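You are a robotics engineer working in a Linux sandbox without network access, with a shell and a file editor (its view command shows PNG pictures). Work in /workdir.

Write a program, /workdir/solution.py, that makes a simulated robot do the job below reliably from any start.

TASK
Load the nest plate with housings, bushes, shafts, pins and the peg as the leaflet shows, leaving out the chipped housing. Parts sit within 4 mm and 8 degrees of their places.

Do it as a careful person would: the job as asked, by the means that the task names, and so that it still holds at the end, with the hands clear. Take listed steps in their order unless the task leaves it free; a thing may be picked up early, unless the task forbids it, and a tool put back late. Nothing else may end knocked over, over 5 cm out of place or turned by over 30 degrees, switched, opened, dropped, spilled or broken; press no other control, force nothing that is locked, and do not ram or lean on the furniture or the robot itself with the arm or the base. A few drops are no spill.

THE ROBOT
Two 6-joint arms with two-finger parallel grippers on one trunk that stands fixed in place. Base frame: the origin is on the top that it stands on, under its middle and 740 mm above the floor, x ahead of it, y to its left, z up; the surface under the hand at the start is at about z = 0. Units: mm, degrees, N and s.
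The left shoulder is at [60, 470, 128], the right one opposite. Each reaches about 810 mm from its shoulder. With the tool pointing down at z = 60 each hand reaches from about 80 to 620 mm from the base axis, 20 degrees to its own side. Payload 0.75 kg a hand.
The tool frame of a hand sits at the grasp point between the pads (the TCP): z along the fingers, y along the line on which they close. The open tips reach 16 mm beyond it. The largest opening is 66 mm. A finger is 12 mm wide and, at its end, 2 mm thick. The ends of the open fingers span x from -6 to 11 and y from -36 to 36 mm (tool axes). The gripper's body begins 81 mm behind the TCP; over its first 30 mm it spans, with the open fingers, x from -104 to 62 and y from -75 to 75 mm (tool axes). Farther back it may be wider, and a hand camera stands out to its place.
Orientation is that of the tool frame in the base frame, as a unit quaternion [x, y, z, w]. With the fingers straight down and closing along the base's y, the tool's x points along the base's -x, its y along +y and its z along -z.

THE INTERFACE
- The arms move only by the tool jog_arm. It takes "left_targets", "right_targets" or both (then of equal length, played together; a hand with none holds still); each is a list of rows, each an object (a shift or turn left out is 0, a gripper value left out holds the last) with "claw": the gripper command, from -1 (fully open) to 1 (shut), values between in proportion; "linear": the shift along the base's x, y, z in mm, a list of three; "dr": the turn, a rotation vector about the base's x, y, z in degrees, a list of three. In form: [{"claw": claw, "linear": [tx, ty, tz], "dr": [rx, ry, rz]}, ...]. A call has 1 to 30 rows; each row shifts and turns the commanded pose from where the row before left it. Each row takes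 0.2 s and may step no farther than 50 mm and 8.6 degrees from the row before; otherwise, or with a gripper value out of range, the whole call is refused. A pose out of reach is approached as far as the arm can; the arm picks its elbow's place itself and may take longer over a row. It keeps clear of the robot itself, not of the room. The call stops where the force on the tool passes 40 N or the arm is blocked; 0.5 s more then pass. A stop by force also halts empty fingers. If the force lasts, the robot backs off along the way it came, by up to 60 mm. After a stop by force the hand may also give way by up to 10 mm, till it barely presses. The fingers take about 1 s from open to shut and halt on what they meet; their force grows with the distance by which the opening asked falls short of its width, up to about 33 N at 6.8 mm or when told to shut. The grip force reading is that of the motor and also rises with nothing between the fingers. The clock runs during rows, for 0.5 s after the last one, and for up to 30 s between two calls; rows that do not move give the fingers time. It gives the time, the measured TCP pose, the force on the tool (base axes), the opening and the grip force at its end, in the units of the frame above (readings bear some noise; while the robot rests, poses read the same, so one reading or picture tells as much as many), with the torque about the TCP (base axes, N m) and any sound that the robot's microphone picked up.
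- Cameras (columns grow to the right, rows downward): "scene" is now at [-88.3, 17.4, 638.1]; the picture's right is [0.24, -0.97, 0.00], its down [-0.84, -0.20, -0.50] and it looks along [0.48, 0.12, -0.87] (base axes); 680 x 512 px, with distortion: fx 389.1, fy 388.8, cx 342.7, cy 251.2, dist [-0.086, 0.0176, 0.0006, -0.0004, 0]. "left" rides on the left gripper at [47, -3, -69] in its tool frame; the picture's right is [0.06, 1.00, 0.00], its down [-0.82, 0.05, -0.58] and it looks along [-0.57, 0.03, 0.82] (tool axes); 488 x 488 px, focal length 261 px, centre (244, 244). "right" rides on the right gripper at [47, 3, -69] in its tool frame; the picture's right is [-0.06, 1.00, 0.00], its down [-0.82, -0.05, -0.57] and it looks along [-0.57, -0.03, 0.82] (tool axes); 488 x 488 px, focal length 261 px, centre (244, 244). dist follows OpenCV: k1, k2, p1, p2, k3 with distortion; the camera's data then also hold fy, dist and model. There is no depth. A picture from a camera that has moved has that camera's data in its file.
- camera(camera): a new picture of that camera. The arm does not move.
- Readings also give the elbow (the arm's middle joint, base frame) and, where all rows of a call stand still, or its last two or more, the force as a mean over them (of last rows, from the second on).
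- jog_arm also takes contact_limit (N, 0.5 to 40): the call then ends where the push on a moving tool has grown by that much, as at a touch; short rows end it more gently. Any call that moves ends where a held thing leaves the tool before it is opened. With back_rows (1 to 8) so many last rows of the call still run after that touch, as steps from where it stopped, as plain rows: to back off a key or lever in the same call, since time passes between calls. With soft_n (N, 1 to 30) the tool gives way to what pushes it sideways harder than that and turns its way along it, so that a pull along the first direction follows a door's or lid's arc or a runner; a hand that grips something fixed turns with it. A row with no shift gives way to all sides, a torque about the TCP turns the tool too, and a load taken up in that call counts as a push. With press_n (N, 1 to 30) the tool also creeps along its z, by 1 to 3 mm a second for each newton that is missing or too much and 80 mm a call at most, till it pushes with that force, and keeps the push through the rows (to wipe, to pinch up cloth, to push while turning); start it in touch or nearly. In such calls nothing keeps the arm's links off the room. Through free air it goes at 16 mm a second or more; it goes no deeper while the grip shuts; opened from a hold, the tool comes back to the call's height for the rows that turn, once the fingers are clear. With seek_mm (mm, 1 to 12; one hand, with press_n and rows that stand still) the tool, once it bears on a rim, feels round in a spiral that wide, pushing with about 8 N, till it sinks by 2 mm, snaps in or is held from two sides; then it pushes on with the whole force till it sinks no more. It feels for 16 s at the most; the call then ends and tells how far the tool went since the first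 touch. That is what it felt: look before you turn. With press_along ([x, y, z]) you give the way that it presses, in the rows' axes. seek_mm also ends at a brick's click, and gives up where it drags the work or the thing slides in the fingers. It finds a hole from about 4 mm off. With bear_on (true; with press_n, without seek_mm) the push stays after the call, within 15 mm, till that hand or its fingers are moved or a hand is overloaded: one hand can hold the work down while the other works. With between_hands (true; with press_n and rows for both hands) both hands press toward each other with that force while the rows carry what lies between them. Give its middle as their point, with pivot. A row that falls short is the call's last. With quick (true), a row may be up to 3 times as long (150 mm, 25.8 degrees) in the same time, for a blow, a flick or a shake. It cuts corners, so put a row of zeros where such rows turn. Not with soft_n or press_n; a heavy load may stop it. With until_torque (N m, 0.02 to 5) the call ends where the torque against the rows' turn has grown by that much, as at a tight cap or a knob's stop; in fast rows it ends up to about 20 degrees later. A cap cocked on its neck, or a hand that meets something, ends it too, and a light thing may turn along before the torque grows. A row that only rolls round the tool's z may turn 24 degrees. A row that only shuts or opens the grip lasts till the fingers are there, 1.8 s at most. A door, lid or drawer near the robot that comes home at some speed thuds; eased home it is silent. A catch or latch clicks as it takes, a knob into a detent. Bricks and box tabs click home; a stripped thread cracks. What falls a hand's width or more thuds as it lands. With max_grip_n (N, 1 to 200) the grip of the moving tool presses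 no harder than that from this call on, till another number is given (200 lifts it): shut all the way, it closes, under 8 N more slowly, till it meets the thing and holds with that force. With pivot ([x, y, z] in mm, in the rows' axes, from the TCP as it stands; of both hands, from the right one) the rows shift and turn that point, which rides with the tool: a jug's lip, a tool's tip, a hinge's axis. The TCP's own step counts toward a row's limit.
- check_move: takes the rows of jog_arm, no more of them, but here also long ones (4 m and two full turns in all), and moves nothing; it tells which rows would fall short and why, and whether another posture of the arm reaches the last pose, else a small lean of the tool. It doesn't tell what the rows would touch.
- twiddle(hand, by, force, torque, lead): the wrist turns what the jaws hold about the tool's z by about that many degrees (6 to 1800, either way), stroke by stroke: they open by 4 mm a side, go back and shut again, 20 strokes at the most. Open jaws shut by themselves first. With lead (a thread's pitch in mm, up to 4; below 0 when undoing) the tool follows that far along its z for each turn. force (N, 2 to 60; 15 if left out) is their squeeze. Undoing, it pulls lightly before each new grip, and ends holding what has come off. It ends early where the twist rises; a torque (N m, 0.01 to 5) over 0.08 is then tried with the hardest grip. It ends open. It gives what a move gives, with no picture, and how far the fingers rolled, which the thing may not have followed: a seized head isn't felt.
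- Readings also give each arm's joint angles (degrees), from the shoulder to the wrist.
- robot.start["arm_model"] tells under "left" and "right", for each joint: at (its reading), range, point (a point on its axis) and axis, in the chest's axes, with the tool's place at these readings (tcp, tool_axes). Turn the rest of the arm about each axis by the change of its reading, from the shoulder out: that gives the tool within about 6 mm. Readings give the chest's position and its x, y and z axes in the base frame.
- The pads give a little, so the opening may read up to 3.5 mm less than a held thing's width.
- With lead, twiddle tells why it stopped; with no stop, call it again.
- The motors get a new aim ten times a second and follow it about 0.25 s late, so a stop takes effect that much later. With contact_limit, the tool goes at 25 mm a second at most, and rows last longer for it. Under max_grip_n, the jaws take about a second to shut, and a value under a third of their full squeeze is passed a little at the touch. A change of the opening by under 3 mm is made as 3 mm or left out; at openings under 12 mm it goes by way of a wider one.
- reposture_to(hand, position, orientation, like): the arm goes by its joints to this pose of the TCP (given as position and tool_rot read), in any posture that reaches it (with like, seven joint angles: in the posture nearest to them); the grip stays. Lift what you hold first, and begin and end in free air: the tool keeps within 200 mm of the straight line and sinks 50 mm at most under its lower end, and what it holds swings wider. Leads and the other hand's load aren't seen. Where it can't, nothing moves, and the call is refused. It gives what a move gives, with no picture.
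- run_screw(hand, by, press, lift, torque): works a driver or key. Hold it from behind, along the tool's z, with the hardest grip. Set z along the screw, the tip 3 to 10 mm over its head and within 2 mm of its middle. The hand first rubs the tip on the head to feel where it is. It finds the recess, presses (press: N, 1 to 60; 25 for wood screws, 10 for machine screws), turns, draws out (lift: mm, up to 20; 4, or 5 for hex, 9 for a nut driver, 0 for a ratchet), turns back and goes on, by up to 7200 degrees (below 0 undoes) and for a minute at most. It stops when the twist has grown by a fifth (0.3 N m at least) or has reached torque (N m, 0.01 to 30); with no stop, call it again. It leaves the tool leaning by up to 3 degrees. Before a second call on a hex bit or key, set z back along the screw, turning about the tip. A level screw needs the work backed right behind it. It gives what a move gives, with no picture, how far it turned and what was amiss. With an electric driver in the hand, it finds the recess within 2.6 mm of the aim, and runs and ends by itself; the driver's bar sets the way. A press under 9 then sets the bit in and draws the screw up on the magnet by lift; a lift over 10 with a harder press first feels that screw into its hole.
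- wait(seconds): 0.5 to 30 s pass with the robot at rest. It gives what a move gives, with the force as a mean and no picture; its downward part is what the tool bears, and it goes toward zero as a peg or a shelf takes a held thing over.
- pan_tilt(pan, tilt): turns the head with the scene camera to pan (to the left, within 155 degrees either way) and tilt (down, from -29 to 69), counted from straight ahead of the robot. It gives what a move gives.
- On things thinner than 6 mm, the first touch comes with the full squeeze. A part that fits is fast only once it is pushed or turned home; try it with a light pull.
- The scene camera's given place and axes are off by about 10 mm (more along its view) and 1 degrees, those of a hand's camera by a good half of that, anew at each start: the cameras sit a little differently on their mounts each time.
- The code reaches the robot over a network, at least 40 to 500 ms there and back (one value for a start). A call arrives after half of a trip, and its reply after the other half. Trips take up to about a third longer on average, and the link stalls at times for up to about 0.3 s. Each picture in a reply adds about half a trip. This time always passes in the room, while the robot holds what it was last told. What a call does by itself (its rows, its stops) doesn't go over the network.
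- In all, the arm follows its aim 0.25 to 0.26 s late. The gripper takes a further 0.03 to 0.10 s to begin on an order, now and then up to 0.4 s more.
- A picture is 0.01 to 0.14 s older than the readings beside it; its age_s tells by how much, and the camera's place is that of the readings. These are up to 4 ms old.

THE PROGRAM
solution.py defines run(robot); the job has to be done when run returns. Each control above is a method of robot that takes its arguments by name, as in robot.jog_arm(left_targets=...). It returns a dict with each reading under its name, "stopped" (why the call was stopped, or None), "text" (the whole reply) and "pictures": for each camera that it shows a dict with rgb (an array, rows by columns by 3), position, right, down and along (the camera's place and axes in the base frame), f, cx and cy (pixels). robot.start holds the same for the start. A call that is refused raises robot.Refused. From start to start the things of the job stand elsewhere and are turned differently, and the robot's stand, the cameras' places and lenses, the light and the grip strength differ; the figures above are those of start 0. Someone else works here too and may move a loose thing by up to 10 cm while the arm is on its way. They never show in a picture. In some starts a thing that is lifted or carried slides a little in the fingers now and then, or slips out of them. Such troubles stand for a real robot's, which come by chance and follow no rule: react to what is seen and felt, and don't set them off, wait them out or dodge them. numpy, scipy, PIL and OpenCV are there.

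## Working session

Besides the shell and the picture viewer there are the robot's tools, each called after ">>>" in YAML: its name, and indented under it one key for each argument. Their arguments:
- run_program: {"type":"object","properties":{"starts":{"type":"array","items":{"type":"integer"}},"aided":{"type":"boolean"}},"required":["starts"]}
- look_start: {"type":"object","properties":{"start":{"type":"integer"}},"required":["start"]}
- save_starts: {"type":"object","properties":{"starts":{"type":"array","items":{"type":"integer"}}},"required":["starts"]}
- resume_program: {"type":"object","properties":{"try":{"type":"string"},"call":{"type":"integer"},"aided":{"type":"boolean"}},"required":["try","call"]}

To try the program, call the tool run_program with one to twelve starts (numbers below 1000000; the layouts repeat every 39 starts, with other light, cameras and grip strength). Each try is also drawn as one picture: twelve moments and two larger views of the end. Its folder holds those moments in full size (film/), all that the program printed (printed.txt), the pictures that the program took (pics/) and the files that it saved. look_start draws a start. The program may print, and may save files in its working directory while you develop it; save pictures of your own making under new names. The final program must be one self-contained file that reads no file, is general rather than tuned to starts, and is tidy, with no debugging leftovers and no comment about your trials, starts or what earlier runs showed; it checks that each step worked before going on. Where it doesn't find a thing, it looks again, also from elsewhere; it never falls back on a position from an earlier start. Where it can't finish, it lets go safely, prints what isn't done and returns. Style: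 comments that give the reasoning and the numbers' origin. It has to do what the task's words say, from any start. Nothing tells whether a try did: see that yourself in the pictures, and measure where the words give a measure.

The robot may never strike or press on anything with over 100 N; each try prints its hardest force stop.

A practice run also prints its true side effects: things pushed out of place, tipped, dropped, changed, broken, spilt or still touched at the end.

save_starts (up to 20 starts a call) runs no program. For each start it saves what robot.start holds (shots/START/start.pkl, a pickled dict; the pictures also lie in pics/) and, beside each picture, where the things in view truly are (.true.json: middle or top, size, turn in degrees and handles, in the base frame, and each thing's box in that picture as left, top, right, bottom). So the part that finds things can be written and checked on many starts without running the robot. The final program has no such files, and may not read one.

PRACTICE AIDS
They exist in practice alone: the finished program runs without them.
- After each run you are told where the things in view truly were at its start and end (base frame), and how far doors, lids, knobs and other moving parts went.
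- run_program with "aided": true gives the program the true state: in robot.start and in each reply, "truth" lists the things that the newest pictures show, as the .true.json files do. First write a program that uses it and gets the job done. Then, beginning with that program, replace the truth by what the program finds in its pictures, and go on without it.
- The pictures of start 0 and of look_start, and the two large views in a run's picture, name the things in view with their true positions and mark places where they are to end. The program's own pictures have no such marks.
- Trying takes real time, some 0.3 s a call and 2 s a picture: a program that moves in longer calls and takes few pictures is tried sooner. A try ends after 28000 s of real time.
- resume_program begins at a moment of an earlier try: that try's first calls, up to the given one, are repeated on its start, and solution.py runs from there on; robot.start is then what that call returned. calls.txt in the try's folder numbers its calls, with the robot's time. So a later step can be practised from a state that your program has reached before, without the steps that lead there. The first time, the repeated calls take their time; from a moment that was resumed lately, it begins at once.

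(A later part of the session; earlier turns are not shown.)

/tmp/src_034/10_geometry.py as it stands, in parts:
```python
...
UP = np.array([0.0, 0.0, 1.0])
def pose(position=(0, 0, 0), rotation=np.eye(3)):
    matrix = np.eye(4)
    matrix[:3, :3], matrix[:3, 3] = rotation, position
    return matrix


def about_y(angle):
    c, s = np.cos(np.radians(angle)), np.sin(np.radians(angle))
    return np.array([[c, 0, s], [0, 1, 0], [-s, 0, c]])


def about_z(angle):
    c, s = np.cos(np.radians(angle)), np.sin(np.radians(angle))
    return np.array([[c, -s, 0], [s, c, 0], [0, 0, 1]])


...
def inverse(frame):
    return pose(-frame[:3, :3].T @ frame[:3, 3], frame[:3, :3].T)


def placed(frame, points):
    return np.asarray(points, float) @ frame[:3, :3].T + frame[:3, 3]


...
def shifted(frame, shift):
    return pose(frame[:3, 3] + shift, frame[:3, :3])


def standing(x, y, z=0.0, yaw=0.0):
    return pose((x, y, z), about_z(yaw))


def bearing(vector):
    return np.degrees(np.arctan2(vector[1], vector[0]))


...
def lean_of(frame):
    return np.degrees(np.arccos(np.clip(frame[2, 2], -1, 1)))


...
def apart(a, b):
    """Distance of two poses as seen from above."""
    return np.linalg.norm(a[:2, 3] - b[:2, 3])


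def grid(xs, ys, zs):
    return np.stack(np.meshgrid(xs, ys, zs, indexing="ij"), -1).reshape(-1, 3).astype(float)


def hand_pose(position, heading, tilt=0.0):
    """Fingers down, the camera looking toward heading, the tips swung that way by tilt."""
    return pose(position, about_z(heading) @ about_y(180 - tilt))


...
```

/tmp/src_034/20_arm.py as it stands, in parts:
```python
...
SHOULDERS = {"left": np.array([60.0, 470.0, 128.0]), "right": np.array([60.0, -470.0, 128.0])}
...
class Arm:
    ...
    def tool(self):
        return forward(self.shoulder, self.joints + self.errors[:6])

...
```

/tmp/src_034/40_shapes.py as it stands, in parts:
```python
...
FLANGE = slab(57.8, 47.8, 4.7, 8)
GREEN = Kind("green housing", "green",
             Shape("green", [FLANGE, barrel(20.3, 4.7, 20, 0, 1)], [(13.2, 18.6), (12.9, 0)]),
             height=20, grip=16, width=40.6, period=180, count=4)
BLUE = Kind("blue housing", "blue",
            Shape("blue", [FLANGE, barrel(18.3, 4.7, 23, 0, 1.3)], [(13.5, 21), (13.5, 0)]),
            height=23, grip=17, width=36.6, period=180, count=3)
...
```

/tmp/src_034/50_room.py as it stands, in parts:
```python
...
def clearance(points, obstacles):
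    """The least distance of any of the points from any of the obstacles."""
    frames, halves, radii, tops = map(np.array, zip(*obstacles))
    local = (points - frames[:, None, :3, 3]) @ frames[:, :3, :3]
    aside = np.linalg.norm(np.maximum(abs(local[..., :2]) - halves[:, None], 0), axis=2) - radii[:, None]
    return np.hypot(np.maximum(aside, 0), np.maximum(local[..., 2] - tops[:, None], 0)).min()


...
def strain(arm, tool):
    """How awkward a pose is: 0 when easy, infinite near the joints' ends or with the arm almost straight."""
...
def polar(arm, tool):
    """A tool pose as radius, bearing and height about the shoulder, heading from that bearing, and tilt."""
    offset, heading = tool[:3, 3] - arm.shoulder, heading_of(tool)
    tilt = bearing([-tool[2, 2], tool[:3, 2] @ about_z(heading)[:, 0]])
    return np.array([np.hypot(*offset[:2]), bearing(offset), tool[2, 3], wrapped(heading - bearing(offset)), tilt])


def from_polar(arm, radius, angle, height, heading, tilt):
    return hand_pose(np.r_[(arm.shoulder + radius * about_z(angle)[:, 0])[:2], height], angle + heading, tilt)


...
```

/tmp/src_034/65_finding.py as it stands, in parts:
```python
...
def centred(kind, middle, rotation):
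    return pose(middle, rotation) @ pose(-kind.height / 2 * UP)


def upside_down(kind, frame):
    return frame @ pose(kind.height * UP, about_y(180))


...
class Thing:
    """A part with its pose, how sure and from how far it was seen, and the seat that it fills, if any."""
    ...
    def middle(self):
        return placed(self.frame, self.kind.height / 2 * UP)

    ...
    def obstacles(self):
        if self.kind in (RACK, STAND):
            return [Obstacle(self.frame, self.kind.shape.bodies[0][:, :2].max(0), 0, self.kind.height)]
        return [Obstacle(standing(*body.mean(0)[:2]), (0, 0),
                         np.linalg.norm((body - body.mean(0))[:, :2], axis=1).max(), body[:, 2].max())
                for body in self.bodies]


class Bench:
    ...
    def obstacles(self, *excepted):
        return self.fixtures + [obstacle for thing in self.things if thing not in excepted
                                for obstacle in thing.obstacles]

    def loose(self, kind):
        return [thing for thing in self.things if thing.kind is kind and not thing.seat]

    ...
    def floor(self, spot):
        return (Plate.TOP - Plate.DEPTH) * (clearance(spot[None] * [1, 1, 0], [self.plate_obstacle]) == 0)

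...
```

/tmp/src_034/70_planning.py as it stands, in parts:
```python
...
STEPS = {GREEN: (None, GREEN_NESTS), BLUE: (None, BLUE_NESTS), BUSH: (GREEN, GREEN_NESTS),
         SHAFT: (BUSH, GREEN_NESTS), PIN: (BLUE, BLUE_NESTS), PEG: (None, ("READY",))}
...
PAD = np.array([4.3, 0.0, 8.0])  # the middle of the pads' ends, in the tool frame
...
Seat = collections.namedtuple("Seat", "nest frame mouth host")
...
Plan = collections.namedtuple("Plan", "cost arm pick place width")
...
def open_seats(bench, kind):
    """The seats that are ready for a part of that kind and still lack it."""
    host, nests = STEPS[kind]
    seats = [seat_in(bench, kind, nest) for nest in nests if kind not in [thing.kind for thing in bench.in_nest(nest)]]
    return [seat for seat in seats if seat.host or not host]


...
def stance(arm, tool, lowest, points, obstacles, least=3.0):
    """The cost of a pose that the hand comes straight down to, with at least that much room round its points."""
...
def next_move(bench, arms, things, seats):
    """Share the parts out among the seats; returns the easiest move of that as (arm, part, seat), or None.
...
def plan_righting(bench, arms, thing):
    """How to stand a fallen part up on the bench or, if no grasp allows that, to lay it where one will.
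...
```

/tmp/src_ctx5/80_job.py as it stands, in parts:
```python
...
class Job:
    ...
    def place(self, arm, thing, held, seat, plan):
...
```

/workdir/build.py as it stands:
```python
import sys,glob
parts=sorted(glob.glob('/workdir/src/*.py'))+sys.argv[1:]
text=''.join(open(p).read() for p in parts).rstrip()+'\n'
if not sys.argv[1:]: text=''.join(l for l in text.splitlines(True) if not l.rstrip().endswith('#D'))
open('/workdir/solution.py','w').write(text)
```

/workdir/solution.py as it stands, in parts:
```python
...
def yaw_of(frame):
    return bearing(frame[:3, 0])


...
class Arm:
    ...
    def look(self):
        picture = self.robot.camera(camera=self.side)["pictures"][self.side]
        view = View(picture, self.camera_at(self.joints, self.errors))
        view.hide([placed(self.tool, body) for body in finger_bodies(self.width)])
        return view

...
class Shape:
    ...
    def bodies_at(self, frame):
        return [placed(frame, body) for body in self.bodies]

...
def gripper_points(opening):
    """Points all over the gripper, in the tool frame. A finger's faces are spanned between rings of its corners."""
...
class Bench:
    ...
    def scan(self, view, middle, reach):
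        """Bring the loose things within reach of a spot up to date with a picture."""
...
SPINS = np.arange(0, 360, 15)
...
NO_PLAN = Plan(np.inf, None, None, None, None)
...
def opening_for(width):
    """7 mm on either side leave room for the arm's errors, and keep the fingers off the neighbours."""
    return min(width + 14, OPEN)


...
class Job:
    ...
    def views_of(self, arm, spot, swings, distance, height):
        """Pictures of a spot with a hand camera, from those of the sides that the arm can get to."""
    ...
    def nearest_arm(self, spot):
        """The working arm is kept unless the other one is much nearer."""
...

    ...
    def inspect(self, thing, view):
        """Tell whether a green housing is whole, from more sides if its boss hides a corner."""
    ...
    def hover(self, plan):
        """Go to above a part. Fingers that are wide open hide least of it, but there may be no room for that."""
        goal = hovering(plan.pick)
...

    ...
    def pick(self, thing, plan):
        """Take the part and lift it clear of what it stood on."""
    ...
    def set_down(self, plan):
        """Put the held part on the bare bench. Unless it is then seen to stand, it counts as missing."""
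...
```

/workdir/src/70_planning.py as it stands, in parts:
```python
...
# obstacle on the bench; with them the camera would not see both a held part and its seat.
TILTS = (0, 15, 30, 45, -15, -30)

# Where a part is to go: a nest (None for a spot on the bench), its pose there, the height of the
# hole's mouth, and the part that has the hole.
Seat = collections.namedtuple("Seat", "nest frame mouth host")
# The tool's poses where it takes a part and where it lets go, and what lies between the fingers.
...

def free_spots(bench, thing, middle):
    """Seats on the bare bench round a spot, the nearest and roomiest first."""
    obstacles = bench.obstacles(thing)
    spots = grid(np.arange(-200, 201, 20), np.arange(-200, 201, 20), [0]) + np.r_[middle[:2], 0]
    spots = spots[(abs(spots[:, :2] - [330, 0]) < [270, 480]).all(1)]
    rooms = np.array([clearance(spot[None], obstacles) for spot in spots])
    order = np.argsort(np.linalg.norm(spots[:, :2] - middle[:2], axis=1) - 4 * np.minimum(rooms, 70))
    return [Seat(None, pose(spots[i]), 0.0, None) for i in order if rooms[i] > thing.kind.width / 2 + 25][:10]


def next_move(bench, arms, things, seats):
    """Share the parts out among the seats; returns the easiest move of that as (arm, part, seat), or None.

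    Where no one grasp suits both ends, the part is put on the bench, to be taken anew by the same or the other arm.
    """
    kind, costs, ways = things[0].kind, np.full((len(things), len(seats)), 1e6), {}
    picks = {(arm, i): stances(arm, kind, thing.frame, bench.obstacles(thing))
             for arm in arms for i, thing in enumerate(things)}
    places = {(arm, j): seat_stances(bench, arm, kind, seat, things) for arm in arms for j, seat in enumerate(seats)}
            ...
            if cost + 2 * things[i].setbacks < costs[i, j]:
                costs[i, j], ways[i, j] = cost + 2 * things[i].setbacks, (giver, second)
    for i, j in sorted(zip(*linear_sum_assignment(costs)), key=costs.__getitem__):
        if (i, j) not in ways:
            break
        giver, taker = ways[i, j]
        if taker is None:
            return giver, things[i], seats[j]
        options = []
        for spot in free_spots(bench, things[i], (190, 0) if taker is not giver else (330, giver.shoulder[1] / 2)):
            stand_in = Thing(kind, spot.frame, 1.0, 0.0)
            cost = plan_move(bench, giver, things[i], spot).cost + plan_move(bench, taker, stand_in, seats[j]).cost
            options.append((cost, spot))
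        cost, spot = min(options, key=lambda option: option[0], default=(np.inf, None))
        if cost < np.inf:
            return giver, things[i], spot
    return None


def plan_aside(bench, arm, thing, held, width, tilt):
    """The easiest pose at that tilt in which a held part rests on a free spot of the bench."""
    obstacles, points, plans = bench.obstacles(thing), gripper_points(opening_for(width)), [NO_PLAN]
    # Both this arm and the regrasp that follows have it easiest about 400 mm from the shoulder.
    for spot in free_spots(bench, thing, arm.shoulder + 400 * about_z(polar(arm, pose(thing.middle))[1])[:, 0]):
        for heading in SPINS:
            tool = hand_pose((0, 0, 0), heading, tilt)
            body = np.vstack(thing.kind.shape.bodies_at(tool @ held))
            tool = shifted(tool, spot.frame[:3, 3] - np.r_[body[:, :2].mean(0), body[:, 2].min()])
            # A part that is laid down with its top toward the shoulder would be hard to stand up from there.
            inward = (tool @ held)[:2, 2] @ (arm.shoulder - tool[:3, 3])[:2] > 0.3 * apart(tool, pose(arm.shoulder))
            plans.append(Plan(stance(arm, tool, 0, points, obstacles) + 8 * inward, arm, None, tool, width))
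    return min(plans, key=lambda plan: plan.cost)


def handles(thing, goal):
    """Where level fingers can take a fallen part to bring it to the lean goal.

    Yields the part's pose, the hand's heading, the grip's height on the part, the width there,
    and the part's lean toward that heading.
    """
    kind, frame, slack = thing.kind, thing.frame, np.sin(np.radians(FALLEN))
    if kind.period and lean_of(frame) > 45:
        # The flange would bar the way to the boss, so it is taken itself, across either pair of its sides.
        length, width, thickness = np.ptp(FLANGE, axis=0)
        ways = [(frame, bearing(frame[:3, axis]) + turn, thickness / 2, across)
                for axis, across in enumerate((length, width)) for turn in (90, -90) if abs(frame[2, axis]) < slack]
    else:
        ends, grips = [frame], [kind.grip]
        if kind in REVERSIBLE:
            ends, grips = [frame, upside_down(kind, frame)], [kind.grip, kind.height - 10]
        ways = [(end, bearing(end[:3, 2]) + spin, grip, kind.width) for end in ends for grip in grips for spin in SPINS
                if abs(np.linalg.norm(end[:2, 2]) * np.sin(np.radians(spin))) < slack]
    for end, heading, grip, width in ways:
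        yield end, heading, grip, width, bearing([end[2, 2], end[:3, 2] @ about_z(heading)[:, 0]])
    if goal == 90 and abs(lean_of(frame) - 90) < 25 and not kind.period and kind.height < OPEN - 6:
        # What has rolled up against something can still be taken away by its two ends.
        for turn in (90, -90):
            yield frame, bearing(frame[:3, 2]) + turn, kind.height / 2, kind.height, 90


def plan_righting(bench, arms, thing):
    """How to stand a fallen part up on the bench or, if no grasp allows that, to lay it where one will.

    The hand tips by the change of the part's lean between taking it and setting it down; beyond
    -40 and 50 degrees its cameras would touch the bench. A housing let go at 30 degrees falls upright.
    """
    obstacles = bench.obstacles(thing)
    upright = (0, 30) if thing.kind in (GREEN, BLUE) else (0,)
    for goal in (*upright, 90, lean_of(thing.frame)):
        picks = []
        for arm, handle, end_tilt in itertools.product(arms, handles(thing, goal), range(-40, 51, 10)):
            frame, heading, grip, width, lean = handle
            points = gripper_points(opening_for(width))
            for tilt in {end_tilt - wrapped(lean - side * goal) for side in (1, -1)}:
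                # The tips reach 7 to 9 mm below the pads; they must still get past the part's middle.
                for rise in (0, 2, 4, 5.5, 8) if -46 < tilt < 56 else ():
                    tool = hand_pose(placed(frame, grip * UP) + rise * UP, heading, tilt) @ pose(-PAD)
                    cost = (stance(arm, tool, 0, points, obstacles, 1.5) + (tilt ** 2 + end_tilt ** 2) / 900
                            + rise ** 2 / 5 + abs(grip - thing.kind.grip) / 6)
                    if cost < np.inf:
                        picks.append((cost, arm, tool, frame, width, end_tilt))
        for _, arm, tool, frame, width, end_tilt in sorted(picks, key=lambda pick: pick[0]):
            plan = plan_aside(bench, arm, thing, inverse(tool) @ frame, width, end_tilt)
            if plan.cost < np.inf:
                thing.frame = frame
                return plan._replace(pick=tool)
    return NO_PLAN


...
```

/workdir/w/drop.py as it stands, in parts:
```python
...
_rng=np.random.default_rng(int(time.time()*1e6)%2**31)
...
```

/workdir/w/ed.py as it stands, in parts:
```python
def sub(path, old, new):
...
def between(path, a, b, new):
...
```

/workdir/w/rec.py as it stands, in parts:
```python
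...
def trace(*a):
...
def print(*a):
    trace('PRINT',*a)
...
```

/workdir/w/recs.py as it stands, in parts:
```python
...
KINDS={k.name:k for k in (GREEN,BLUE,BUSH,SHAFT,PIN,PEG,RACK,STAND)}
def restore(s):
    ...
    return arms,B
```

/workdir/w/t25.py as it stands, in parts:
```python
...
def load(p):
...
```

```bash
cd /workdir && cat w/state.py; echo -----; cat w/craft.py; echo -----; cat w/ed.py; echo ----; cat w/recs.py; echo; python3 -c "
import pickle
print(sorted(pickle.load(open('runs/034_start335/states.pkl','rb'))))"; grep -l "righting .*housing" runs/*/trace.txt | xargs grep -h -A12 "righting .*housing" | grep -E "righting|set down|found" | head -0; for f in $(grep -l "righting .*housing" runs/*/trace.txt | grep -v 034_start335); do echo $f; grep -E "righting .*housing|set down|found" $f | grep -B1 -A2 "righting .*housing" | cut -c1-150; done
```

```text
# python3 w/state.py extra.py|- RUN:CALL ...: solution.py that goes on from those states (for resume_program)
import sys,pickle,glob,os,base64
out={}
for a in sys.argv[2:]:
    r,n=a.split(':');n=int(n)
    d=glob.glob(f'/workdir/runs/{r}*')[0]
    S=pickle.load(open(d+'/states.pkl','rb'));assert n in S,sorted(S)
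    calls=[l.split() for l in open(d+'/calls.txt') if l.split() and l.split()[0].isdigit()]
    out[float([c for c in calls if int(c[0])==n][0][1])]=(n,S[n])
os.system('cd /workdir && python3 build.py w/rec.py')
extra=open(sys.argv[1]).read() if sys.argv[1]!='-' else ''
open('/workdir/solution.py','a').write(f'''
import base64
_S=pickle.loads(base64.b64decode({base64.b64encode(pickle.dumps(out))!r}))
def _su(job):
    t=job.robot.start.get("t");n,s=_S[min(_S,key=lambda k:abs(k-t)) if t else list(_S)[0]]
    _N[0]=n;_restore(job,s)
Job.set_up=_su
_note=Arm.note
def _n(self,r):
    if self.side+"_width" in r: _note(self,r)
    else: self.joints=np.zeros(6)
Arm.note=_n
'''+extra)
print(list(out))
-----
def _plan_tip(bench, arms, thing, goals):
    """How to stand a fallen part up on the bench or, if no grasp allows that, to lay it where one will.

    The hand tips by the change of the part's lean between taking it and setting it down; beyond
    -40 and 50 degrees its cameras would touch the bench. A housing let go at 30 degrees falls upright.
    """
    obstacles = bench.obstacles(thing)
    for goal in goals:
        picks = []
        for arm, handle, end_tilt in itertools.product(arms, handles(thing, goal), range(-40, 51, 10)):
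            frame, heading, grip, width, lean = handle
            points = gripper_points(opening_for(width))
            for tilt in {end_tilt - wrapped(lean - side * goal) for side in (1, -1)}:
                # The tips reach 7 to 9 mm below the pads; they must still get past the part's middle.
                for rise in (0, 2, 4, 5.5, 8) if -46 < tilt < 56 else ():
                    tool = hand_pose(placed(frame, grip * UP) + rise * UP, heading, tilt) @ pose(-PAD)
                    cost = (stance(arm, tool, 0, points, obstacles, 1.5) + (tilt ** 2 + end_tilt ** 2) / 900
                            + rise ** 2 / 5 + abs(grip - thing.kind.grip) / 6)
                    picks += [(cost, arm, tool, frame, width, end_tilt)] * int(cost < np.inf)
        for _, arm, tool, frame, width, end_tilt in sorted(picks, key=lambda pick: pick[0]):
            plan = plan_aside(bench, arm, thing, inverse(tool) @ frame, width, end_tilt)
            if plan.cost < np.inf:
                thing.frame = frame
                return plan._replace(pick=tool)
    return NO_PLAN



# dev only: stage awkward poses
_STAGES={GREEN:['lay'],BLUE:['lay','flip'],BUSH:['wall'],SHAFT:['wall'],PIN:['wall'],PEG:['wall']}
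_mo=Job.move_one
def _m(self,things):
    global free_spots,plan_aside
    kind=things[0].kind;B=self.bench
    if not _STAGES[kind]: return _mo(self,things)
    stage=_STAGES[kind][0]
    ok=[t for t in things if t.whole and (lean_of(t.frame)>45)==(stage=='flip')]
    if not ok and kind is GREEN:
        t=min(things,key=lambda t:apart(t.frame,B.plate));arm=self.nearest_arm(t.middle)
        self.inspect(t,self.views_of(arm,t.middle,[0],30,120)[0]);return
    _STAGES[kind].pop(0)
    keep=plan_aside
    def at_wall(bench,arm,thing,held,width,tilt):
        plans=[NO_PLAN]
        for y in (-20,-60,20,60,-100):
            for heading in (90,-90):
                tool=hand_pose((0,0,0),heading+yaw_of(B.plate),tilt);body=np.vstack(kind.shape.bodies_at(tool@held))
                spot=placed(B.plate,[-89.7-kind.width/2-26,y,-16])
                tool=shifted(tool,spot-np.r_[body[:,:2].mean(0),body[:,2].min()])
                plans.append(Plan(stance(arm,tool,0,gripper_points(opening_for(width)),bench.obstacles(thing))+abs(y+20)/50,arm,None,tool,width))
        return min(plans,key=lambda p:p.cost)
    if stage=='wall': plan_aside=at_wall
    try: plans=[(_plan_tip(B,self.arms,t,[180 if stage=='flip' else 90]),t) for t in ok]
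    finally: plan_aside=keep
    plans=[p for p in plans if p[0].arm]
    if not plans: trace('DROP stage impossible',kind.name,stage);return
    plan,t=min(plans,key=lambda p:p[0].cost);arm=plan.arm
    trace('DROP stage',kind.name,stage,t.middle)
    self.pick(t,plan);self.set_down(plan)
    if stage=='wall':
        y=placed(inverse(B.plate),t.middle)[1];h=yaw_of(B.plate)
        a,b=(hand_pose(placed(B.plate,[x,y,-16+13]),h,0)@pose(-PAD) for x in (-89.7-kind.width-26-30,-89.7-kind.width-8))
        if stance(arm,a,0,gripper_points(0),B.obstacles())<np.inf:
            self.travel(arm,hovering(a),8);arm.set_fingers(0);arm.move(a);arm.move(b,2,free=False);arm.move(a,5);arm.move(hovering(a))
        else: trace('DROP no push')
Job.move_one=_m
-----
def sub(path, old, new):
    s=open(path).read(); assert s.count(old)==1,(path,old[:60],s.count(old)); open(path,'w').write(s.replace(old,new))
def between(path, a, b, new):
    s=open(path).read(); i=s.index(a); j=s.index(b,i) if b else len(s); open(path,'w').write(s[:i]+new+s[j:])
G,A,V,S,R,C,F,P,J=['/workdir/src/'+n+'.py' for n in '10_geometry 20_arm 30_view 40_shapes 50_room 60_calibration 65_finding 70_planning 80_job'.split()]
----
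exec(open('/workdir/w/dev.py').read())
class Rec:
    def __init__(s,name):
        s.dir=glob.glob(f'/workdir/runs/{name}*')[0]
        s.start,s.log,views=pickle.load(open(s.dir+'/rec.pkl','rb'))[:3]
        s.views={v[0]:v for v in views}
    def pic(s,n):
        p=list(s.log[n-1][2]['pictures'].values())[0]
        return dict(p,rgb=cv2.imdecode(p['rgb'],1))
    def view(s,n):
        _,side,frame,tool,w=s.views[n][:5]
        v=View(s.pic(n),frame);v.hide([placed(tool,b) for b in finger_bodies(w)]);v.tool=tool;v.side=side;v.width=w
        return v
def crop(v,centre,half=60,size=400,raw=False):
    u=v.project(np.array(centre,float)); 
    M=np.array([[size/2/half,0,size/2-u[0]*size/2/half],[0,size/2/half,size/2-u[1]*size/2/half]])
    if v.rgb.shape[0]==v.rgb.shape[1]: M=np.array([[-1,0,size],[0,-1,size]])@np.vstack([M,[0,0,1]])
    im=cv2.warpAffine(np.clip(v.rgb[...,::-1]*1.2,0,255).astype(np.uint8),M,(size,size),flags=cv2.INTER_CUBIC)
    return im,M
def overlay(im,M,v,shape,frame,col=(0,0,255)):
    P,N,K=shape.edges(v,frame); uv=v.project(placed(frame,P)); ok=v.shows(uv)
    for u,o in zip(uv@M[:,:2].T+M[:,2],ok): cv2.circle(im,tuple(u.round().astype(int).tolist()),1,col if o else (255,255,0),-1)
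    return im
KINDS={k.name:k for k in (GREEN,BLUE,BUSH,SHAFT,PIN,PEG,RACK,STAND)}
def restore(s):
    arms=[Arm(FakeRobot,side) for side in SHOULDERS]
    for a,d in zip(arms,s['arms']): vars(a).update(d)
    B=Bench(s['plate'],s['leaflet'],Obstacle(*s['wall']))
    for d in s['things']:
        t=Thing(KINDS[d['kind']],d['frame'],1,1);vars(t).update(d,kind=t.kind);B.things.append(t)
    return arms,B

[34, 58, 81, 83, 105, 126, 150, 165, 173, 179, 203, 233, 257, 281, 305, 329, 353, 383, 413, 437, 467, 491, 515, 539, 563, 587, 611]
runs/025_start120/trace.txt
[61]   found [463.6 185.7  21.9] lean 104.96 0.87 cpu 3.01
[61] righting green housing 3.01 left [493.6 -35.2  29.3 -90.9 -25. ] [230.1  -9.4  22.4  99.4  50. ]
[79]   set down [  0.3   7.5 -11.3] 29.54 0.88
[85]   found [288.2 443.7  10. ] lean 0.00 0.89 cpu 2.75
--
[204]   found [472.9 440.   11.6] lean 179.78 0.96 cpu 2.73
[204] righting blue housing 2.66 left [413.4  -3.   24.1  93.6 -40.1] [440.9  -5.3  32.3  95.3  50. ]
[221]   set down [ -0.2  -1.7 -23.5] 88.62 0.06
[227]   found [497.3 447.5  20.8] lean 107.31 0.88 cpu 3.03
[227] righting blue housing 2.49 left [438.   -3.1  28.6  93.9 -27.3] [403.4  -1.   22.4 121.   50. ]
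[244]   set down [ -5.3   9.4 -12.5] 30.82 0.93
[251]   found [455.4 469.6  11.5] lean 0.00 0.95 cpu 2.74
runs/025_start122/trace.txt
[62]   found [343.8 188.3  22.1] lean 102.79 0.99 cpu 2.95
[62] righting green housing 2.38 left [400.2 -44.8  28.2 -42.2 -32.8] [402.8 -45.5  22.8 120.5  40. ]
[80]   set down [ -1.9  -3.  -13.5] 33.34 0.01
[87]   found [346.3 187.9  10. ] lean 0.00 0.90 cpu 2.84
--
[213]   found [476.1 340.9  11.6] lean 179.71 0.98 cpu 2.92
[213] righting blue housing 2.68 left [440.4 -18.2  24.1 -56.2 -40. ] [416.9 -15.4  32.3 105.4  50. ]
[231]   set down [  0.   0. -24.] 89.75 0.00
[238]   found [460.7 378.9  20.9] lean 106.95 0.85 cpu 2.83
[238] righting blue housing 2.53 left [411.3 -13.   28.7 103.9 -26.9] [428.1 -15.7  22.4 120.7  50. ]
[255]   set down [  0.   0. -13.] 31.19 0.00
[262]   found [466.9 361.2  11.5] lean 0.00 0.96 cpu 2.83
runs/025_start151/trace.txt
[54]   found [119.1 168.2  10. ] lean 0.00 0.90 cpu 3.00
[165] righting green housing 0.00 left [309.6 -78.2  23.9   5.    0. ] [389.5 -74.8  23.8  -0.2   0. ]
[176]   found [118.7 168.5  10. ] lean 0.00 0.92 cpu 2.75
[236]   found [ 0.  0. 10.] lean 0.00 0.00 cpu 0.02
runs/025_start156/trace.txt
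[168]   found [549.2 394.5  11.7] lean 179.46 0.96 cpu 5.58
[168] righting blue housing 2.75 left [495.9  -7.8  24.3  83.3 -39.5] [ 478.5   -1.1   32.3 -103.9   50. ]
[186]   set down [  0.    0.  -23.5] 91.14 0.00
[192]   found [533.9 444.7  20.6] lean 108.61 0.94 cpu 2.81
[192] righting blue housing 2.69 left [ 474.8   -2.9   28.5 -101.4  -28.6] [ 443.3    0.7   22.4 -120.7   50. ]
[210]   set down [ -5.6  -7.3 -12. ] 30.44 0.00
[216]   found [497.3 467.3  11.5] lean 0.00 0.93 cpu 3.05
runs/030_start314/trace.txt
[146]   found [350.  423.4  19. ] lean 16.35 0.85 cpu 4.38
[175] righting blue housing 0.01 left [296.2  -9.1  32.6  21.9   4.3] [261.7  -5.3  28.8   5.3 -10. ]
[192]   set down [ 2.8 -0.9  1.1] 0.55 0.96
[231]   set down [-0.2  3.9 -1.8] 0.12 0.85
runs/030_start317/trace.txt
[83]   found [413.8 235.2  20.7] lean 19.26 0.85 cpu 4.54
[90] righting green housing 0.00 left [425.8 -33.5  34.9 -10.1   8.6] [402.7 -27.1  25.8  -2.9 -10. ]
[108]   set down [-2.7 -3.6 -1.4] 0.41 0.96
[199]   found [ 69.7 288.6  11.5] lean 0.00 0.84 cpu 3.92
runs/030_start321/trace.txt
[180]   found [385.6  49.6  21.4] lean 19.32 0.93 cpu 5.03
[186] righting blue housing 0.00 left [534.6 -51.9  35.2  51.6  10.7] [538.4 -47.4  26.1   2.4  30. ]
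[203]   set down [-1.1 -3.1 -0.6] 0.29 0.97
[336]   found [ 226.7 -191.6   51.5] lean 0.33 0.87 cpu 10.93
```

```bash
cd /workdir && python3 - <<'EOF'
exec(open('w/ed.py').read())
sub(P,'''TILTS = (0, 15, 30, 45, -15, -30)
''','''TILTS = (0, 15, 30, 45, -15, -30)
# The lean of a housing that lies on a long side of its flange and the rim of its boss. On a short
# side its centre of gravity is right over that rim, and it rolls on to its head.
PROPPED = {GREEN: 104, BLUE: 108}
''')
sub(P,'''        length, width, thickness = np.ptp(FLANGE, axis=0)
        ways = [(frame, bearing(frame[:3, axis]) + turn, thickness / 2, across)
                for axis, across in enumerate((length, width)) for turn in (90, -90) if abs(frame[2, axis]) < slack]
''','''        sizes, axes = np.ptp(FLANGE, axis=0), [0] if goal == PROPPED[kind] else [0, 1]
        ways = [(frame, bearing(frame[:3, axis]) + turn, sizes[2] / 2, sizes[axis])
                for axis in axes for turn in (90, -90) if abs(frame[2, axis]) < slack]
''')
sub(P,'''    upright = (0, 30) if thing.kind in (GREEN, BLUE) else (0,)
    for goal in (*upright, 90, lean_of(thing.frame)):
''','''    goals = (0, 30, PROPPED[thing.kind]) if thing.kind in PROPPED else (0, 90)
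    for goal in (*goals, lean_of(thing.frame)):
''')
EOF
cat > w/t32.py <<'EOF'
# plans for inverted and propped housings all over the bench
exec(open('/workdir/w/recs.py').read())
from multiprocessing import Pool
S=pickle.load(open('/workdir/runs/034_start335/states.pkl','rb'))
def one(a):
    n,kind,spot,yaw=a
    arms,B=restore(S[n]);kind=KINDS[kind]
    t=[t for t in B.things if t.kind is BLUE and not t.seat][0];t.kind=kind
    if spot is not None:
        t.frame=upside_down(kind,standing(*spot,B.floor(np.r_[spot,0.]),yaw))
        if clearance(np.vstack(t.bodies)+UP*.5,B.obstacles(t))<=0: return None
    out=[]
    for k in range(4):
        p=plan_righting(B,arms,t)
        if not p.arm: out.append('NO');break
        t.frame=p.place@inverse(p.pick)@t.frame
        out.append(f'{p.arm.side[0]}{lean_of(t.frame):.0f}/{p.width:.0f}@{t.middle[:2].round()}')
        if lean_of(t.frame)<40: break
    return a,out
if __name__=='__main__':
    rng=np.random.default_rng(0)
    jobs=[(179,'blue housing',None,0),(203,'blue housing',None,0)]+[(203,rng.choice(['blue housing','green housing']),rng.uniform([60,-100],[560,620]).round(),rng.uniform(0,180)//1) for _ in range(50)]
    for r in Pool(2).imap(one,jobs):
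        if r: print(r[0][1][:4],r[0][2],r[0][3],*r[1],flush=True)
EOF
time python3 w/t32.py
```

```text
blue None 0 r108/58@[ 227. -167.] r30/58@[ 214. -180.]
blue None 0 l108/58@[147.  96.] l30/58@[130.  60.]
gree [195. -70.] 2.0 r180/48@[ 208. -151.] r104/58@[ 188. -167.] r30/58@[ 176. -162.]
gree [467. 557.] 109.0 l104/58@[531. 473.] l104/58@[360. 473.] l30/58@[540. 474.]
gree [332. 573.] 146.0 l104/58@[534. 472.] l104/58@[360. 471.] l30/58@[540. 472.]
blue [395. 366.] 110.0 l108/58@[322. 391.] l30/58@[523. 474.]
blue [252. 618.] 176.0 NO
blue [385. 396.] 70.0 l108/58@[530. 461.] l108/58@[500. 463.] l30/58@[500. 463.]
blue [303. 540.] 168.0 l108/58@[585. 461.] l108/58@[540. 463.] l108/58@[520. 464.] l108/58@[520. 465.]
gree [174. 349.] 15.0 l104/58@[154. 139.] l30/58@[169. 125.]
gree [ 89. 142.] 27.0 l104/58@[135.  52.] l104/58@[151.  96.] l30/58@[114.  81.]
gree [209. 384.] 35.0 l104/58@[346. 390.] l30/58@[525. 462.]
blue [471. 246.] 41.0 l108/58@[291. 398.] l30/58@[522. 471.]
gree [461. 565.] 47.0 l104/58@[569. 462.] l104/58@[500. 464.] l30/58@[580. 464.]
blue [281. 570.] 7.0 l108/58@[524. 474.] l108/58@[360. 474.] l30/58@[480. 475.]
gree [426. 342.] 5.0 l104/58@[338. 398.] l30/58@[527. 469.]
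blue [173. -10.] 51.0 l108/58@[151. 101.] l30/58@[116.  82.]
blue [204. 197.] 147.0 l108/58@[166.  56.] l108/58@[160.  63.] l30/58@[115.  82.]
gree [373. 591.] 66.0 l104/58@[533. 474.] l104/58@[360. 474.] l30/58@[540. 475.]
blue [357. 511.] 26.0 l108/58@[576. 464.] l108/58@[340. 466.] l30/58@[500. 464.]
gree [263. 555.] 7.0 l104/58@[569. 464.] l104/58@[360. 466.] l30/58@[580. 464.]
gree [268. 497.] 1.0 l104/58@[577. 461.] l104/58@[540. 463.] l104/58@[520. 464.] l104/58@[520. 465.]
gree [411. 580.] 22.0 l104/58@[562. 469.] l104/58@[360. 470.] l30/58@[540. 470.]
blue [304. 603.] 139.0 l108/58@[571. 461.] l108/58@[500. 463.] l30/58@[500. 464.]
blue [214.  94.] 155.0 r108/58@[ 146. -164.] r30/58@[ 148. -165.]
real	0m17.171s
user	0m28.482s
sys	0m4.722s
```

```bash
cd /workdir && cat > w/t33.py <<'EOF'
exec(open('/workdir/w/recs.py').read())
S=pickle.load(open('/workdir/runs/034_start335/states.pkl','rb'))
np.set_printoptions(precision=0,suppress=True)
arms,B=restore(S[203]);arm=arms[0]
# which (radius, heading from bearing) allow pick tilt / end tilt
for tilt,z in ((-40,28),(-28,28),(32,30),(50,22)):
    print('tilt',tilt)
    for r in (250,300,350,400,450,500,550,600):
        print(r,' '.join(f'{min(strain(arm,from_polar(arm,r,-20,z,h,tilt)),strain(arm,from_polar(arm,r,-20,z+92,h,tilt)),99) if max(strain(arm,from_polar(arm,r,-20,z,h,tilt)),strain(arm,from_polar(arm,r,-20,z+92,h,tilt)))<np.inf else 99:4.0f}' for h in range(0,181,15)))
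for spot,yaw in (((303,540),168),((467,557),109)):
    arms,B=restore(S[203])
    t=[t for t in B.things if t.kind is BLUE and not t.seat][0]
    t.frame=upside_down(BLUE,standing(*spot,0,yaw))
    for k in range(4):
        p=plan_righting(B,arms,t);t.frame=p.place@inverse(p.pick)@t.frame
        print(round(p.cost,1),polar(p.arm,p.pick),polar(p.arm,p.place),round(lean_of(t.frame)),round(bearing(t.frame[:3,2])))
        if lean_of(t.frame)<40: break
EOF
python3 w/t33.py
```

```text
tilt -40
250    0    0    0    0    0    1    1    1    2    2   99   99   99
300    0    0    0    0    1    1    1    1    2    2    2    2   99
350    0    0    0    0    1    1    1    2    2    2    2    3   99
400   99    0    0    0    1    1    1    2    2    2    2    3   99
450   99   99   99    1    1    1    1    2    2    2    2    3   99
500   99   99   99   99   99    1    1    2    2    2    2    2   99
550   99   99   99   99   99   99    2    2    2    2    2    2   99
600   99   99   99   99   99   99   99   99    2    2    2    3   99
tilt -28
250    0    0    0    0    0    1    1    1    1    2    2   99   99
300    0    0    0    0    0    1    1    1    1    2    2    2   99
350    0    0    0    0    0    1    1    1    1    2    2    2   99
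400    0    0    0    0    0    1    1    1    1    2    2    2   99
450    0    0    0    0    0    1    1    1    2    2    2    2   99
500   99   99   99   99    1    1    1    1    2    2    2    2   99
550   99   99   99   99   99   99    2    1    2    2    2    3   99
600   99   99   99   99   99   99   99   99    2    2    2    3   99
tilt 32
250   99    0    1    2    2    2    2    2    2    3   99   99   99
300   99    0    1    2    2    2    2    2    2    3   99   99   99
350   99    0    1    2    2    2    2    2    2    2   99   99   99
400   99    0    1    1    2    2    2    2    2    2    3   99   99
450    0    0    1    1    2    2    2    2    2    2    3   99   99
500    0    0    1    1    1    2    2    2    3   99   99   99   99
550    0    0    1    1    1    2    2   99   99   99   99   99   99
600    0    0    1    1    2   99   99   99   99   99   99   99   99
tilt 50
250   99   99   99    4    3    3    3    3    3   99   99   99   99
300   99   99    4    4    4    3    3    3    3    3   99   99   99
350   99    5    5    4    4    3    3    3    3    3   99   99   99
400   99    5    5    4    4    3    3    3    3    3   99   99   99
450   99    4    4    4    3    3    3    3    3   99   99   99   99
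500   99    4    4    3    3    3    3    3   99   99   99   99   99
550   99    2    3    3    3    3    4   99   99   99   99   99   99
600   99    2    2    3    3    5   99   99   99   99   99   99   99
2.0 [257.  18.  25.  60. -32.] [515.  -1.  32. -14.  40.] 108 -15
0.0 [516.  -1.  32. -14.  30.] [472.  -1.  32.   1.  30.] 108 0
0.0 [475.  -1.  32.   1.  10.] [455.  -1.  32.   1.  10.] 108 0
0.0 [456.  -1.  31.   1.   0.] [456.  -1.  31.   1.   0.] 108 0
2.2 [424.  12.  25.   7. -32.] [511.   2.  32. -92.  40.] 108 -90
0.5 [511.   2.  31.  88.   0.] [303.  -2.  31. -73.   0.] 108 105
2.6 [300.   0.  28. 105. -28.] [ 424.    1.   22. -121.   50.] 30 -120
```

```bash
cd /workdir && cat > w/t34.py <<'EOF'
# how many moves does it take to stand up parts that lie anywhere on the bench?
exec(open('/workdir/w/recs.py').read())
from multiprocessing import Pool
import sys
STATES=[]
for d in sorted(glob.glob('/workdir/runs/034_start*')):
    S=pickle.load(open(d+'/states.pkl','rb'));k=sorted(S);STATES+=[S[k[2]],S[k[len(k)//2]]]
REST={'green housing':(180,104),'blue housing':(180,108),'bush':(180,72),'shaft':(90,),'pin':(90,),'peg':(180,92)}
def settle(t,B):
    t.frame=shifted(t.frame,(B.floor(t.middle)-np.vstack(t.bodies)[:,2].min())*UP)
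def one(i):
    rng=np.random.default_rng(i)
    arms,B=restore(STATES[rng.integers(len(STATES))]);name=list(REST)[i%6];kind=KINDS[name];lean=rng.choice(REST[name])
    for _ in range(100):
        spot=rng.uniform([60,-640],[600,640]);t=Thing(kind,centred(kind,np.r_[spot,30],about_z(rng.uniform(0,360))@about_y(lean)@about_z(90)),1,1);settle(t,B)
        if clearance(np.vstack(t.bodies)+UP*.5,B.obstacles())>8 and min(apart(t.frame,pose(s)) for s in SHOULDERS.values())<600: break
    out=[]
    for k in range(5):
        p=plan_righting(B,arms,t)
        if not p.arm: out.append('NO');break
        t.frame=p.place@inverse(p.pick)@t.frame
        out.append(f'{p.arm.side[0]}{lean_of(t.frame):.0f}')
        if lean_of(t.frame)<40: break
    else: out.append('LOOP')
    return i,name,lean,spot.round(),out
if __name__=='__main__':
    R=Pool(2).map(one,range(360),4)
    for name in REST:
        r=[x for x in R if x[1]==name];print(name,sorted(collections.Counter(x[4][-1] if x[4][-1] in('NO','LOOP') else str(len(x[4])) for x in r).items()))
    for x in R:
        if x[4][-1] in('NO','LOOP'): print(*x)
EOF
time python3 w/t34.py
```

```text
green housing [('1', 22), ('2', 29), ('3', 3), ('LOOP', 1), ('NO', 5)]
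blue housing [('1', 26), ('2', 25), ('3', 3), ('4', 2), ('LOOP', 2), ('NO', 2)]
bush [('1', 29), ('2', 19), ('3', 1), ('4', 2), ('LOOP', 1), ('NO', 8)]
shaft [('1', 50), ('2', 6), ('NO', 4)]
pin [('1', 53), ('2', 1), ('4', 1), ('NO', 5)]
peg [('1', 14), ('2', 27), ('3', 6), ('5', 1), ('LOOP', 4), ('NO', 8)]
0 green housing 104 [ 206. -588.] ['NO']
22 pin 90 [308. 624.] ['NO']
26 bush 180 [ 187. -553.] ['NO']
29 peg 180 [ 130. -613.] ['NO']
43 blue housing 108 [  84. -614.] ['NO']
48 green housing 180 [412. 465.] ['l104', 'l104', 'l104', 'l104', 'l104', 'LOOP']
50 bush 72 [510.  61.] ['l90', 'l90', 'l90', 'l90', 'l90', 'LOOP']
56 bush 72 [ 69. 615.] ['NO']
61 blue housing 180 [294. 637.] ['NO']
65 peg 180 [ 230. -607.] ['NO']
71 peg 180 [ 170. -581.] ['NO']
89 peg 92 [476. 296.] ['l90', 'l90', 'l90', 'l90', 'l90', 'LOOP']
100 pin 90 [327. 637.] ['NO']
113 peg 180 [308. 639.] ['NO']
131 peg 92 [104. 622.] ['NO']
132 green housing 180 [568. 602.] ['NO']
151 blue housing 180 [254. 268.] ['l108', 'l108', 'l108', 'l108', 'l108', 'LOOP']
152 bush 180 [ 201. -577.] ['NO']
164 bush 180 [154. 595.] ['NO']
178 pin 90 [  85. -636.] ['NO']
190 pin 90 [105. 628.] ['NO']
204 green housing 104 [207. 603.] ['NO']
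206 bush 72 [270. 636.] ['NO']
215 peg 92 [ 85. 633.] ['NO']
225 shaft 90 [294. 638.] ['NO']
244 pin 90 [ 193. -602.] ['NO']
252 green housing 104 [ 179. -563.] ['NO']
257 peg 92 [516.  65.] ['l90', 'l90', 'l90', 'l90', 'l90', 'LOOP']
272 bush 180 [190. 578.] ['NO']
275 peg 92 [ 491. -601.] ['r90', 'r90', 'r90', 'r90', 'r90', 'LOOP']
278 bush 72 [205. 614.] ['NO']
285 shaft 90 [190. 591.] ['NO']
293 peg 92 [ 515. -259.] ['r90', 'r90', 'r90', 'r90', 'r90', 'LOOP']
297 shaft 90 [ 137. -603.] ['NO']
299 peg 92 [ 267. -604.] ['NO']
301 blue housing 180 [ 168. -195.] ['r108', 'r108', 'r108', 'r108', 'r108', 'LOOP']
309 shaft 90 [ 93. 620.] ['NO']
317 peg 92 [172. 620.] ['NO']
336 green housing 104 [238. 592.] ['NO']
344 bush 72 [282. 608.] ['NO']
real	2m21.184s
user	4m2.631s
sys	0m35.909s
```

```bash
cd /workdir && python3 - <<'EOF'
exec(open('w/ed.py').read())
sub(P,'''    obstacles = bench.obstacles(thing)
    spots = grid(np.arange(-200, 201, 20), np.arange(-200, 201, 20), [0]) + np.r_[middle[:2], 0]
    spots = spots[(abs(spots[:, :2] - [330, 0]) < [270, 480]).all(1)]
    rooms = np.array([clearance(spot[None], obstacles) for spot in spots])
    order = np.argsort(np.linalg.norm(spots[:, :2] - middle[:2], axis=1) - 4 * np.minimum(rooms, 70))
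''','''    obstacles, spots = bench.obstacles(thing), grid(range(70, 600, 20), range(-470, 480, 20), [0])
    rooms = np.array([clearance(spot[None], obstacles) for spot in spots])
    order = np.argsort(np.linalg.norm(spots[:, :2] - middle[:2], axis=1) - 4 * np.minimum(rooms, 70))
''')
sub(P,'''            # A part that is laid down with its top toward the shoulder would be hard to stand up from there.
            inward = (tool @ held)[:2, 2] @ (arm.shoulder - tool[:3, 3])[:2] > 0.3 * apart(tool, pose(arm.shoulder))
            plans.append(Plan(stance(arm, tool, 0, points, obstacles) + 8 * inward, arm, None, tool, width))
''','''            cost = stance(arm, tool, 0, points, obstacles)
            if cost < np.inf and abs(lean_of(tool @ held) - 90) < 45:
                # To stand a lying part up, the hand will have to face its top, with the tips drawn back.
                regrasp = hand_pose(placed(spot.frame, 20 * UP), bearing((tool @ held)[:3, 2]), -40) @ pose(-PAD)
                cost += min(stance(arm, regrasp, 0, points, obstacles), 12)
            plans.append(Plan(cost, arm, None, tool, width))
''')
EOF
time python3 w/t34.py
```

```text
green housing [('1', 25), ('2', 34), ('3', 1)]
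blue housing [('1', 27), ('2', 30), ('3', 3)]
bush [('1', 31), ('2', 29)]
shaft [('1', 54), ('2', 6)]
pin [('1', 58), ('2', 2)]
peg [('1', 15), ('2', 45)]
real	2m28.506s
user	4m9.768s
sys	0m41.782s
```

```bash
cd /workdir && python3 - <<'EOF'
exec(open('w/ed.py').read())
between(P,'def free_spots','def next_move','''def free_spots(bench, thing, middle, arms):
    """Seats on the bare bench round a spot that all those arms reach, the nearest and roomiest first."""
    obstacles, spots = bench.obstacles(thing), grid(range(70, 600, 20), range(-470, 480, 20), [0])
    for arm in arms:
        spots = spots[np.linalg.norm((spots - arm.shoulder)[:, :2], axis=1) < 640]
    rooms = np.array([clearance(spot[None], obstacles) for spot in spots])
    order = np.argsort(np.linalg.norm(spots[:, :2] - middle[:2], axis=1) - 4 * np.minimum(rooms, 70))
    return [Seat(None, pose(spots[i]), 0.0, None) for i in order if rooms[i] > thing.kind.width / 2 + 25][:10]


''')
sub(P,'''        options = []
        for spot in free_spots(bench, things[i], (190, 0) if taker is not giver else (330, giver.shoulder[1] / 2)):
''','''        options, middle = [], (190, 0) if taker is not giver else (330, giver.shoulder[1] / 2)
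        for spot in free_spots(bench, things[i], middle, (giver, taker)):
''')
sub(P,'''    for spot in free_spots(bench, thing, arm.shoulder + 400 * about_z(polar(arm, pose(thing.middle))[1])[:, 0]):
''','''    middle = arm.shoulder + 400 * about_z(polar(arm, pose(thing.middle))[1])[:, 0]
    for spot in free_spots(bench, thing, middle, [arm]):
''')
EOF
cat > w/t35.py <<'EOF'
# relays: old and new choice of the spot, for parts put far to the wrong side in recorded states
exec(open('/workdir/w/recs.py').read())
from multiprocessing import Pool
new_spots=free_spots
def old_spots(bench, thing, middle,arms):
    obstacles = bench.obstacles(thing)
    spots = grid(np.arange(-200, 201, 20), np.arange(-200, 201, 20), [0]) + np.r_[middle[:2], 0]
    spots = spots[(abs(spots[:, :2] - [330, 0]) < [270, 480]).all(1)]
    rooms = np.array([clearance(spot[None], obstacles) for spot in spots])
    order = np.argsort(np.linalg.norm(spots[:, :2] - middle[:2], axis=1) - 4 * np.minimum(rooms, 70))
    return [Seat(None, pose(spots[i]), 0.0, None) for i in order if rooms[i] > thing.kind.width / 2 + 25][:10]
def one(d):
    global free_spots
    S=pickle.load(open(d+'/states.pkl','rb'));out=[]
    for n,s in S.items():
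        if s.get('load'): continue
        arms,B=restore(s);filled=[(t.kind,t.seat) for t in B.things]
        todo=[k for k,(_,ns) in STEPS.items() for x in ns if (k,x) not in filled]
        if not todo: continue
        things=[t for t in B.loose(todo[0]) if t.whole is not False and lean_of(t.frame)<9];seats=open_seats(B,todo[0])
        if not things or not seats: continue
        free_spots=new_spots;m=next_move(B,arms,things,seats)
        if m and m[2].nest: continue
        free_spots=old_spots;o=next_move(B,arms,things,seats)
        f=lambda m: m and (m[0].side[0],m[2].nest,m[2].frame[:2,3].round().tolist(),round(clearance(m[2].frame[None,:3,3],B.obstacles(m[1]))))
        out.append((d[-12:],n,todo[0].name,f(o),f(m)))
    return out
if __name__=='__main__':
    for r in Pool(2).imap(one,sorted(sum([glob.glob(f'/workdir/runs/{r}_start*') for r in ('027','030','032','034')],[]))):
        for x in r: print(*x,flush=True)
EOF
time timeout 560 python3 w/t35.py
```

```text
027_start235 397 pin ('r', None, [150.0, 40.0], 86) ('r', None, [130.0, 10.0], 76)
027_start236 124 green housing ('l', None, [130.0, 135.0], 59) ('l', None, [90.0, 230.0], 99)
027_start236 130 green housing ('l', None, [130.0, 135.0], 59) ('l', None, [90.0, 230.0], 99)
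027_start236 215 blue housing ('l', None, [290.0, 435.0], 73) ('l', None, [290.0, 450.0], 76)
027_start236 230 blue housing ('l', None, [290.0, 435.0], 73) ('l', None, [290.0, 450.0], 76)
027_start236 236 blue housing ('l', None, [290.0, 435.0], 73) ('l', None, [290.0, 450.0], 76)
027_start236 324 bush ('r', None, [130.0, 20.0], 57) ('r', None, [130.0, 30.0], 58)
027_start242 352 shaft ('r', None, [130.0, 0.0], 55) ('r', None, [130.0, -30.0], 57)
027_start242 421 pin ('r', None, [130.0, -20.0], 55) ('r', None, [130.0, -30.0], 57)
027_start242 428 pin ('r', None, [130.0, 0.0], 55) ('r', None, [130.0, -10.0], 55)
027_start242 478 pin ('r', None, [130.0, -20.0], 55) ('r', None, [130.0, -30.0], 57)
027_start248 333 shaft ('r', None, [170.0, 0.0], 66) ('r', None, [170.0, -10.0], 66)
027_start267 305 shaft ('r', None, [170.0, 0.0], 65) ('r', None, [170.0, 10.0], 65)
027_start267 399 pin ('r', None, [170.0, 0.0], 65) ('r', None, [170.0, 10.0], 65)
027_start268 226 bush ('r', None, [150.0, -20.0], 89) ('r', None, [150.0, -30.0], 89)
030_start312 353 shaft ('r', None, [150.0, 0.0], 58) ('r', None, [170.0, 10.0], 59)
030_start313 662 pin ('r', None, [150.0, 40.0], 88) ('r', None, [150.0, 30.0], 88)
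030_start314 175 blue housing ('l', None, [130.0, 175.0], 58) ('l', None, [110.0, 170.0], 78)
030_start314 213 blue housing ('l', None, [290.0, 435.0], 73) ('l', None, [290.0, 450.0], 75)
030_start314 312 bush ('r', None, [130.0, 20.0], 56) ('r', None, [130.0, 30.0], 57)
030_start314 414 shaft ('r', None, [130.0, 20.0], 56) ('r', None, [130.0, 30.0], 57)
030_start315 341 shaft ('r', None, [190.0, 0.0], 49) ('r', None, [170.0, -10.0], 59)
030_start317 132 green housing ('l', None, [150.0, 20.0], 83) ('l', None, [150.0, 30.0], 83)
030_start317 715 peg ('l', None, [170.0, 0.0], 63) ('l', None, [170.0, -10.0], 63)
030_start318 393 shaft ('r', None, [170.0, 0.0], 57) ('r', None, [170.0, 10.0], 57)
030_start320 445 shaft ('r', None, [130.0, 0.0], 56) ('r', None, [130.0, 10.0], 56)
030_start320 518 pin ('r', None, [130.0, -20.0], 56) ('r', None, [130.0, -30.0], 58)
030_start320 571 pin ('r', None, [130.0, 0.0], 56) ('r', None, [130.0, 10.0], 56)
030_start403 446 pin ('r', None, [170.0, 0.0], 68) ('r', None, [170.0, -10.0], 68)
real	9m20.008s
user	0m0.553s
sys	0m0.060s
```

```bash
cd /workdir && cat > w/craft2.py <<'EOF'

# dev only: stage upside-down housings at random places
_FLIPS={GREEN:1,BLUE:1}
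_mo=Job.move_one
def _plan_flip(B,arms,t):
    plans=[NO_PLAN];obst=B.obstacles(t);points=gripper_points(opening_for(t.kind.width))
    spots=[s for s in _rng.uniform([60,-640,0],[600,640,0],(400,3)) if clearance(s[None],obst)>60]
    for arm,turn in itertools.product(arms,(0,180)):
        tool=hand_pose(placed(t.frame,t.kind.grip*UP)+2*UP,yaw_of(t.frame)+turn,-42)@pose(-PAD)
        if stance(arm,tool,0,points,obst,1.5)==np.inf: continue
        held=inverse(tool)@t.frame
        for s in [s for s in spots if apart(pose(s),pose(arm.shoulder))<600][:4]:
            for heading in SPINS:
                p=hand_pose((0,0,0),heading,52);body=np.vstack(t.kind.shape.bodies_at(p@held))
                p=shifted(p,s-np.r_[body[:,:2].mean(0),body[:,2].min()])
                plans.append(Plan(stance(arm,p,0,points,obst)+6*_rng.random(),arm,tool,p,t.kind.width))
    return min(plans,key=lambda p:p.cost)
def _m(self,things):
    kind=things[0].kind;B=self.bench
    ok=[t for t in things if t.whole and lean_of(t.frame)<5]
    if not _FLIPS.get(kind) or not ok or len(things)>2+(kind is GREEN): return _mo(self,things)
    plan,t=min([(_plan_flip(B,self.arms,t),t) for t in ok],key=lambda p:p[0].cost)
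    if not plan.arm: trace('DROP stage impossible',kind.name);return _mo(self,things)
    _FLIPS[kind]-=1
    trace('DROP stage',kind.name,t.middle,plan.place[:3,3])
    self.hover(plan);B.scan(plan.arm.look(),t.middle,130)
    self.pick(t,plan);self.set_down(plan)
def _m2(self,things):
    if things[0].kind is GREEN and _FLIPS[GREEN] and len(things)<=3 and not any(t.whole for t in things):
        t=min(things,key=lambda t:apart(t.frame,self.bench.plate))
        self.inspect(t,self.views_of(self.nearest_arm(t.middle),t.middle,[0],30,120)[0]);return
    return _m(self,things)
Job.move_one=_m2
EOF
sed -e "s/^_HAZ=.*;_DROPS/_HAZ={'green housing':.004,'blue housing':.004,'bush':.012,'shaft':.004,'pin':.012,'peg':.01};_DROPS/" w/drop.py > w/drop2.py && rm -rf /tmp/src_035 && cp -r src /tmp/src_035 && python3 build.py w/rec.py w/drop2.py w/craft2.py && python3 -c "import ast;ast.parse(open('solution.py').read())"
```

```text
(no output)
```

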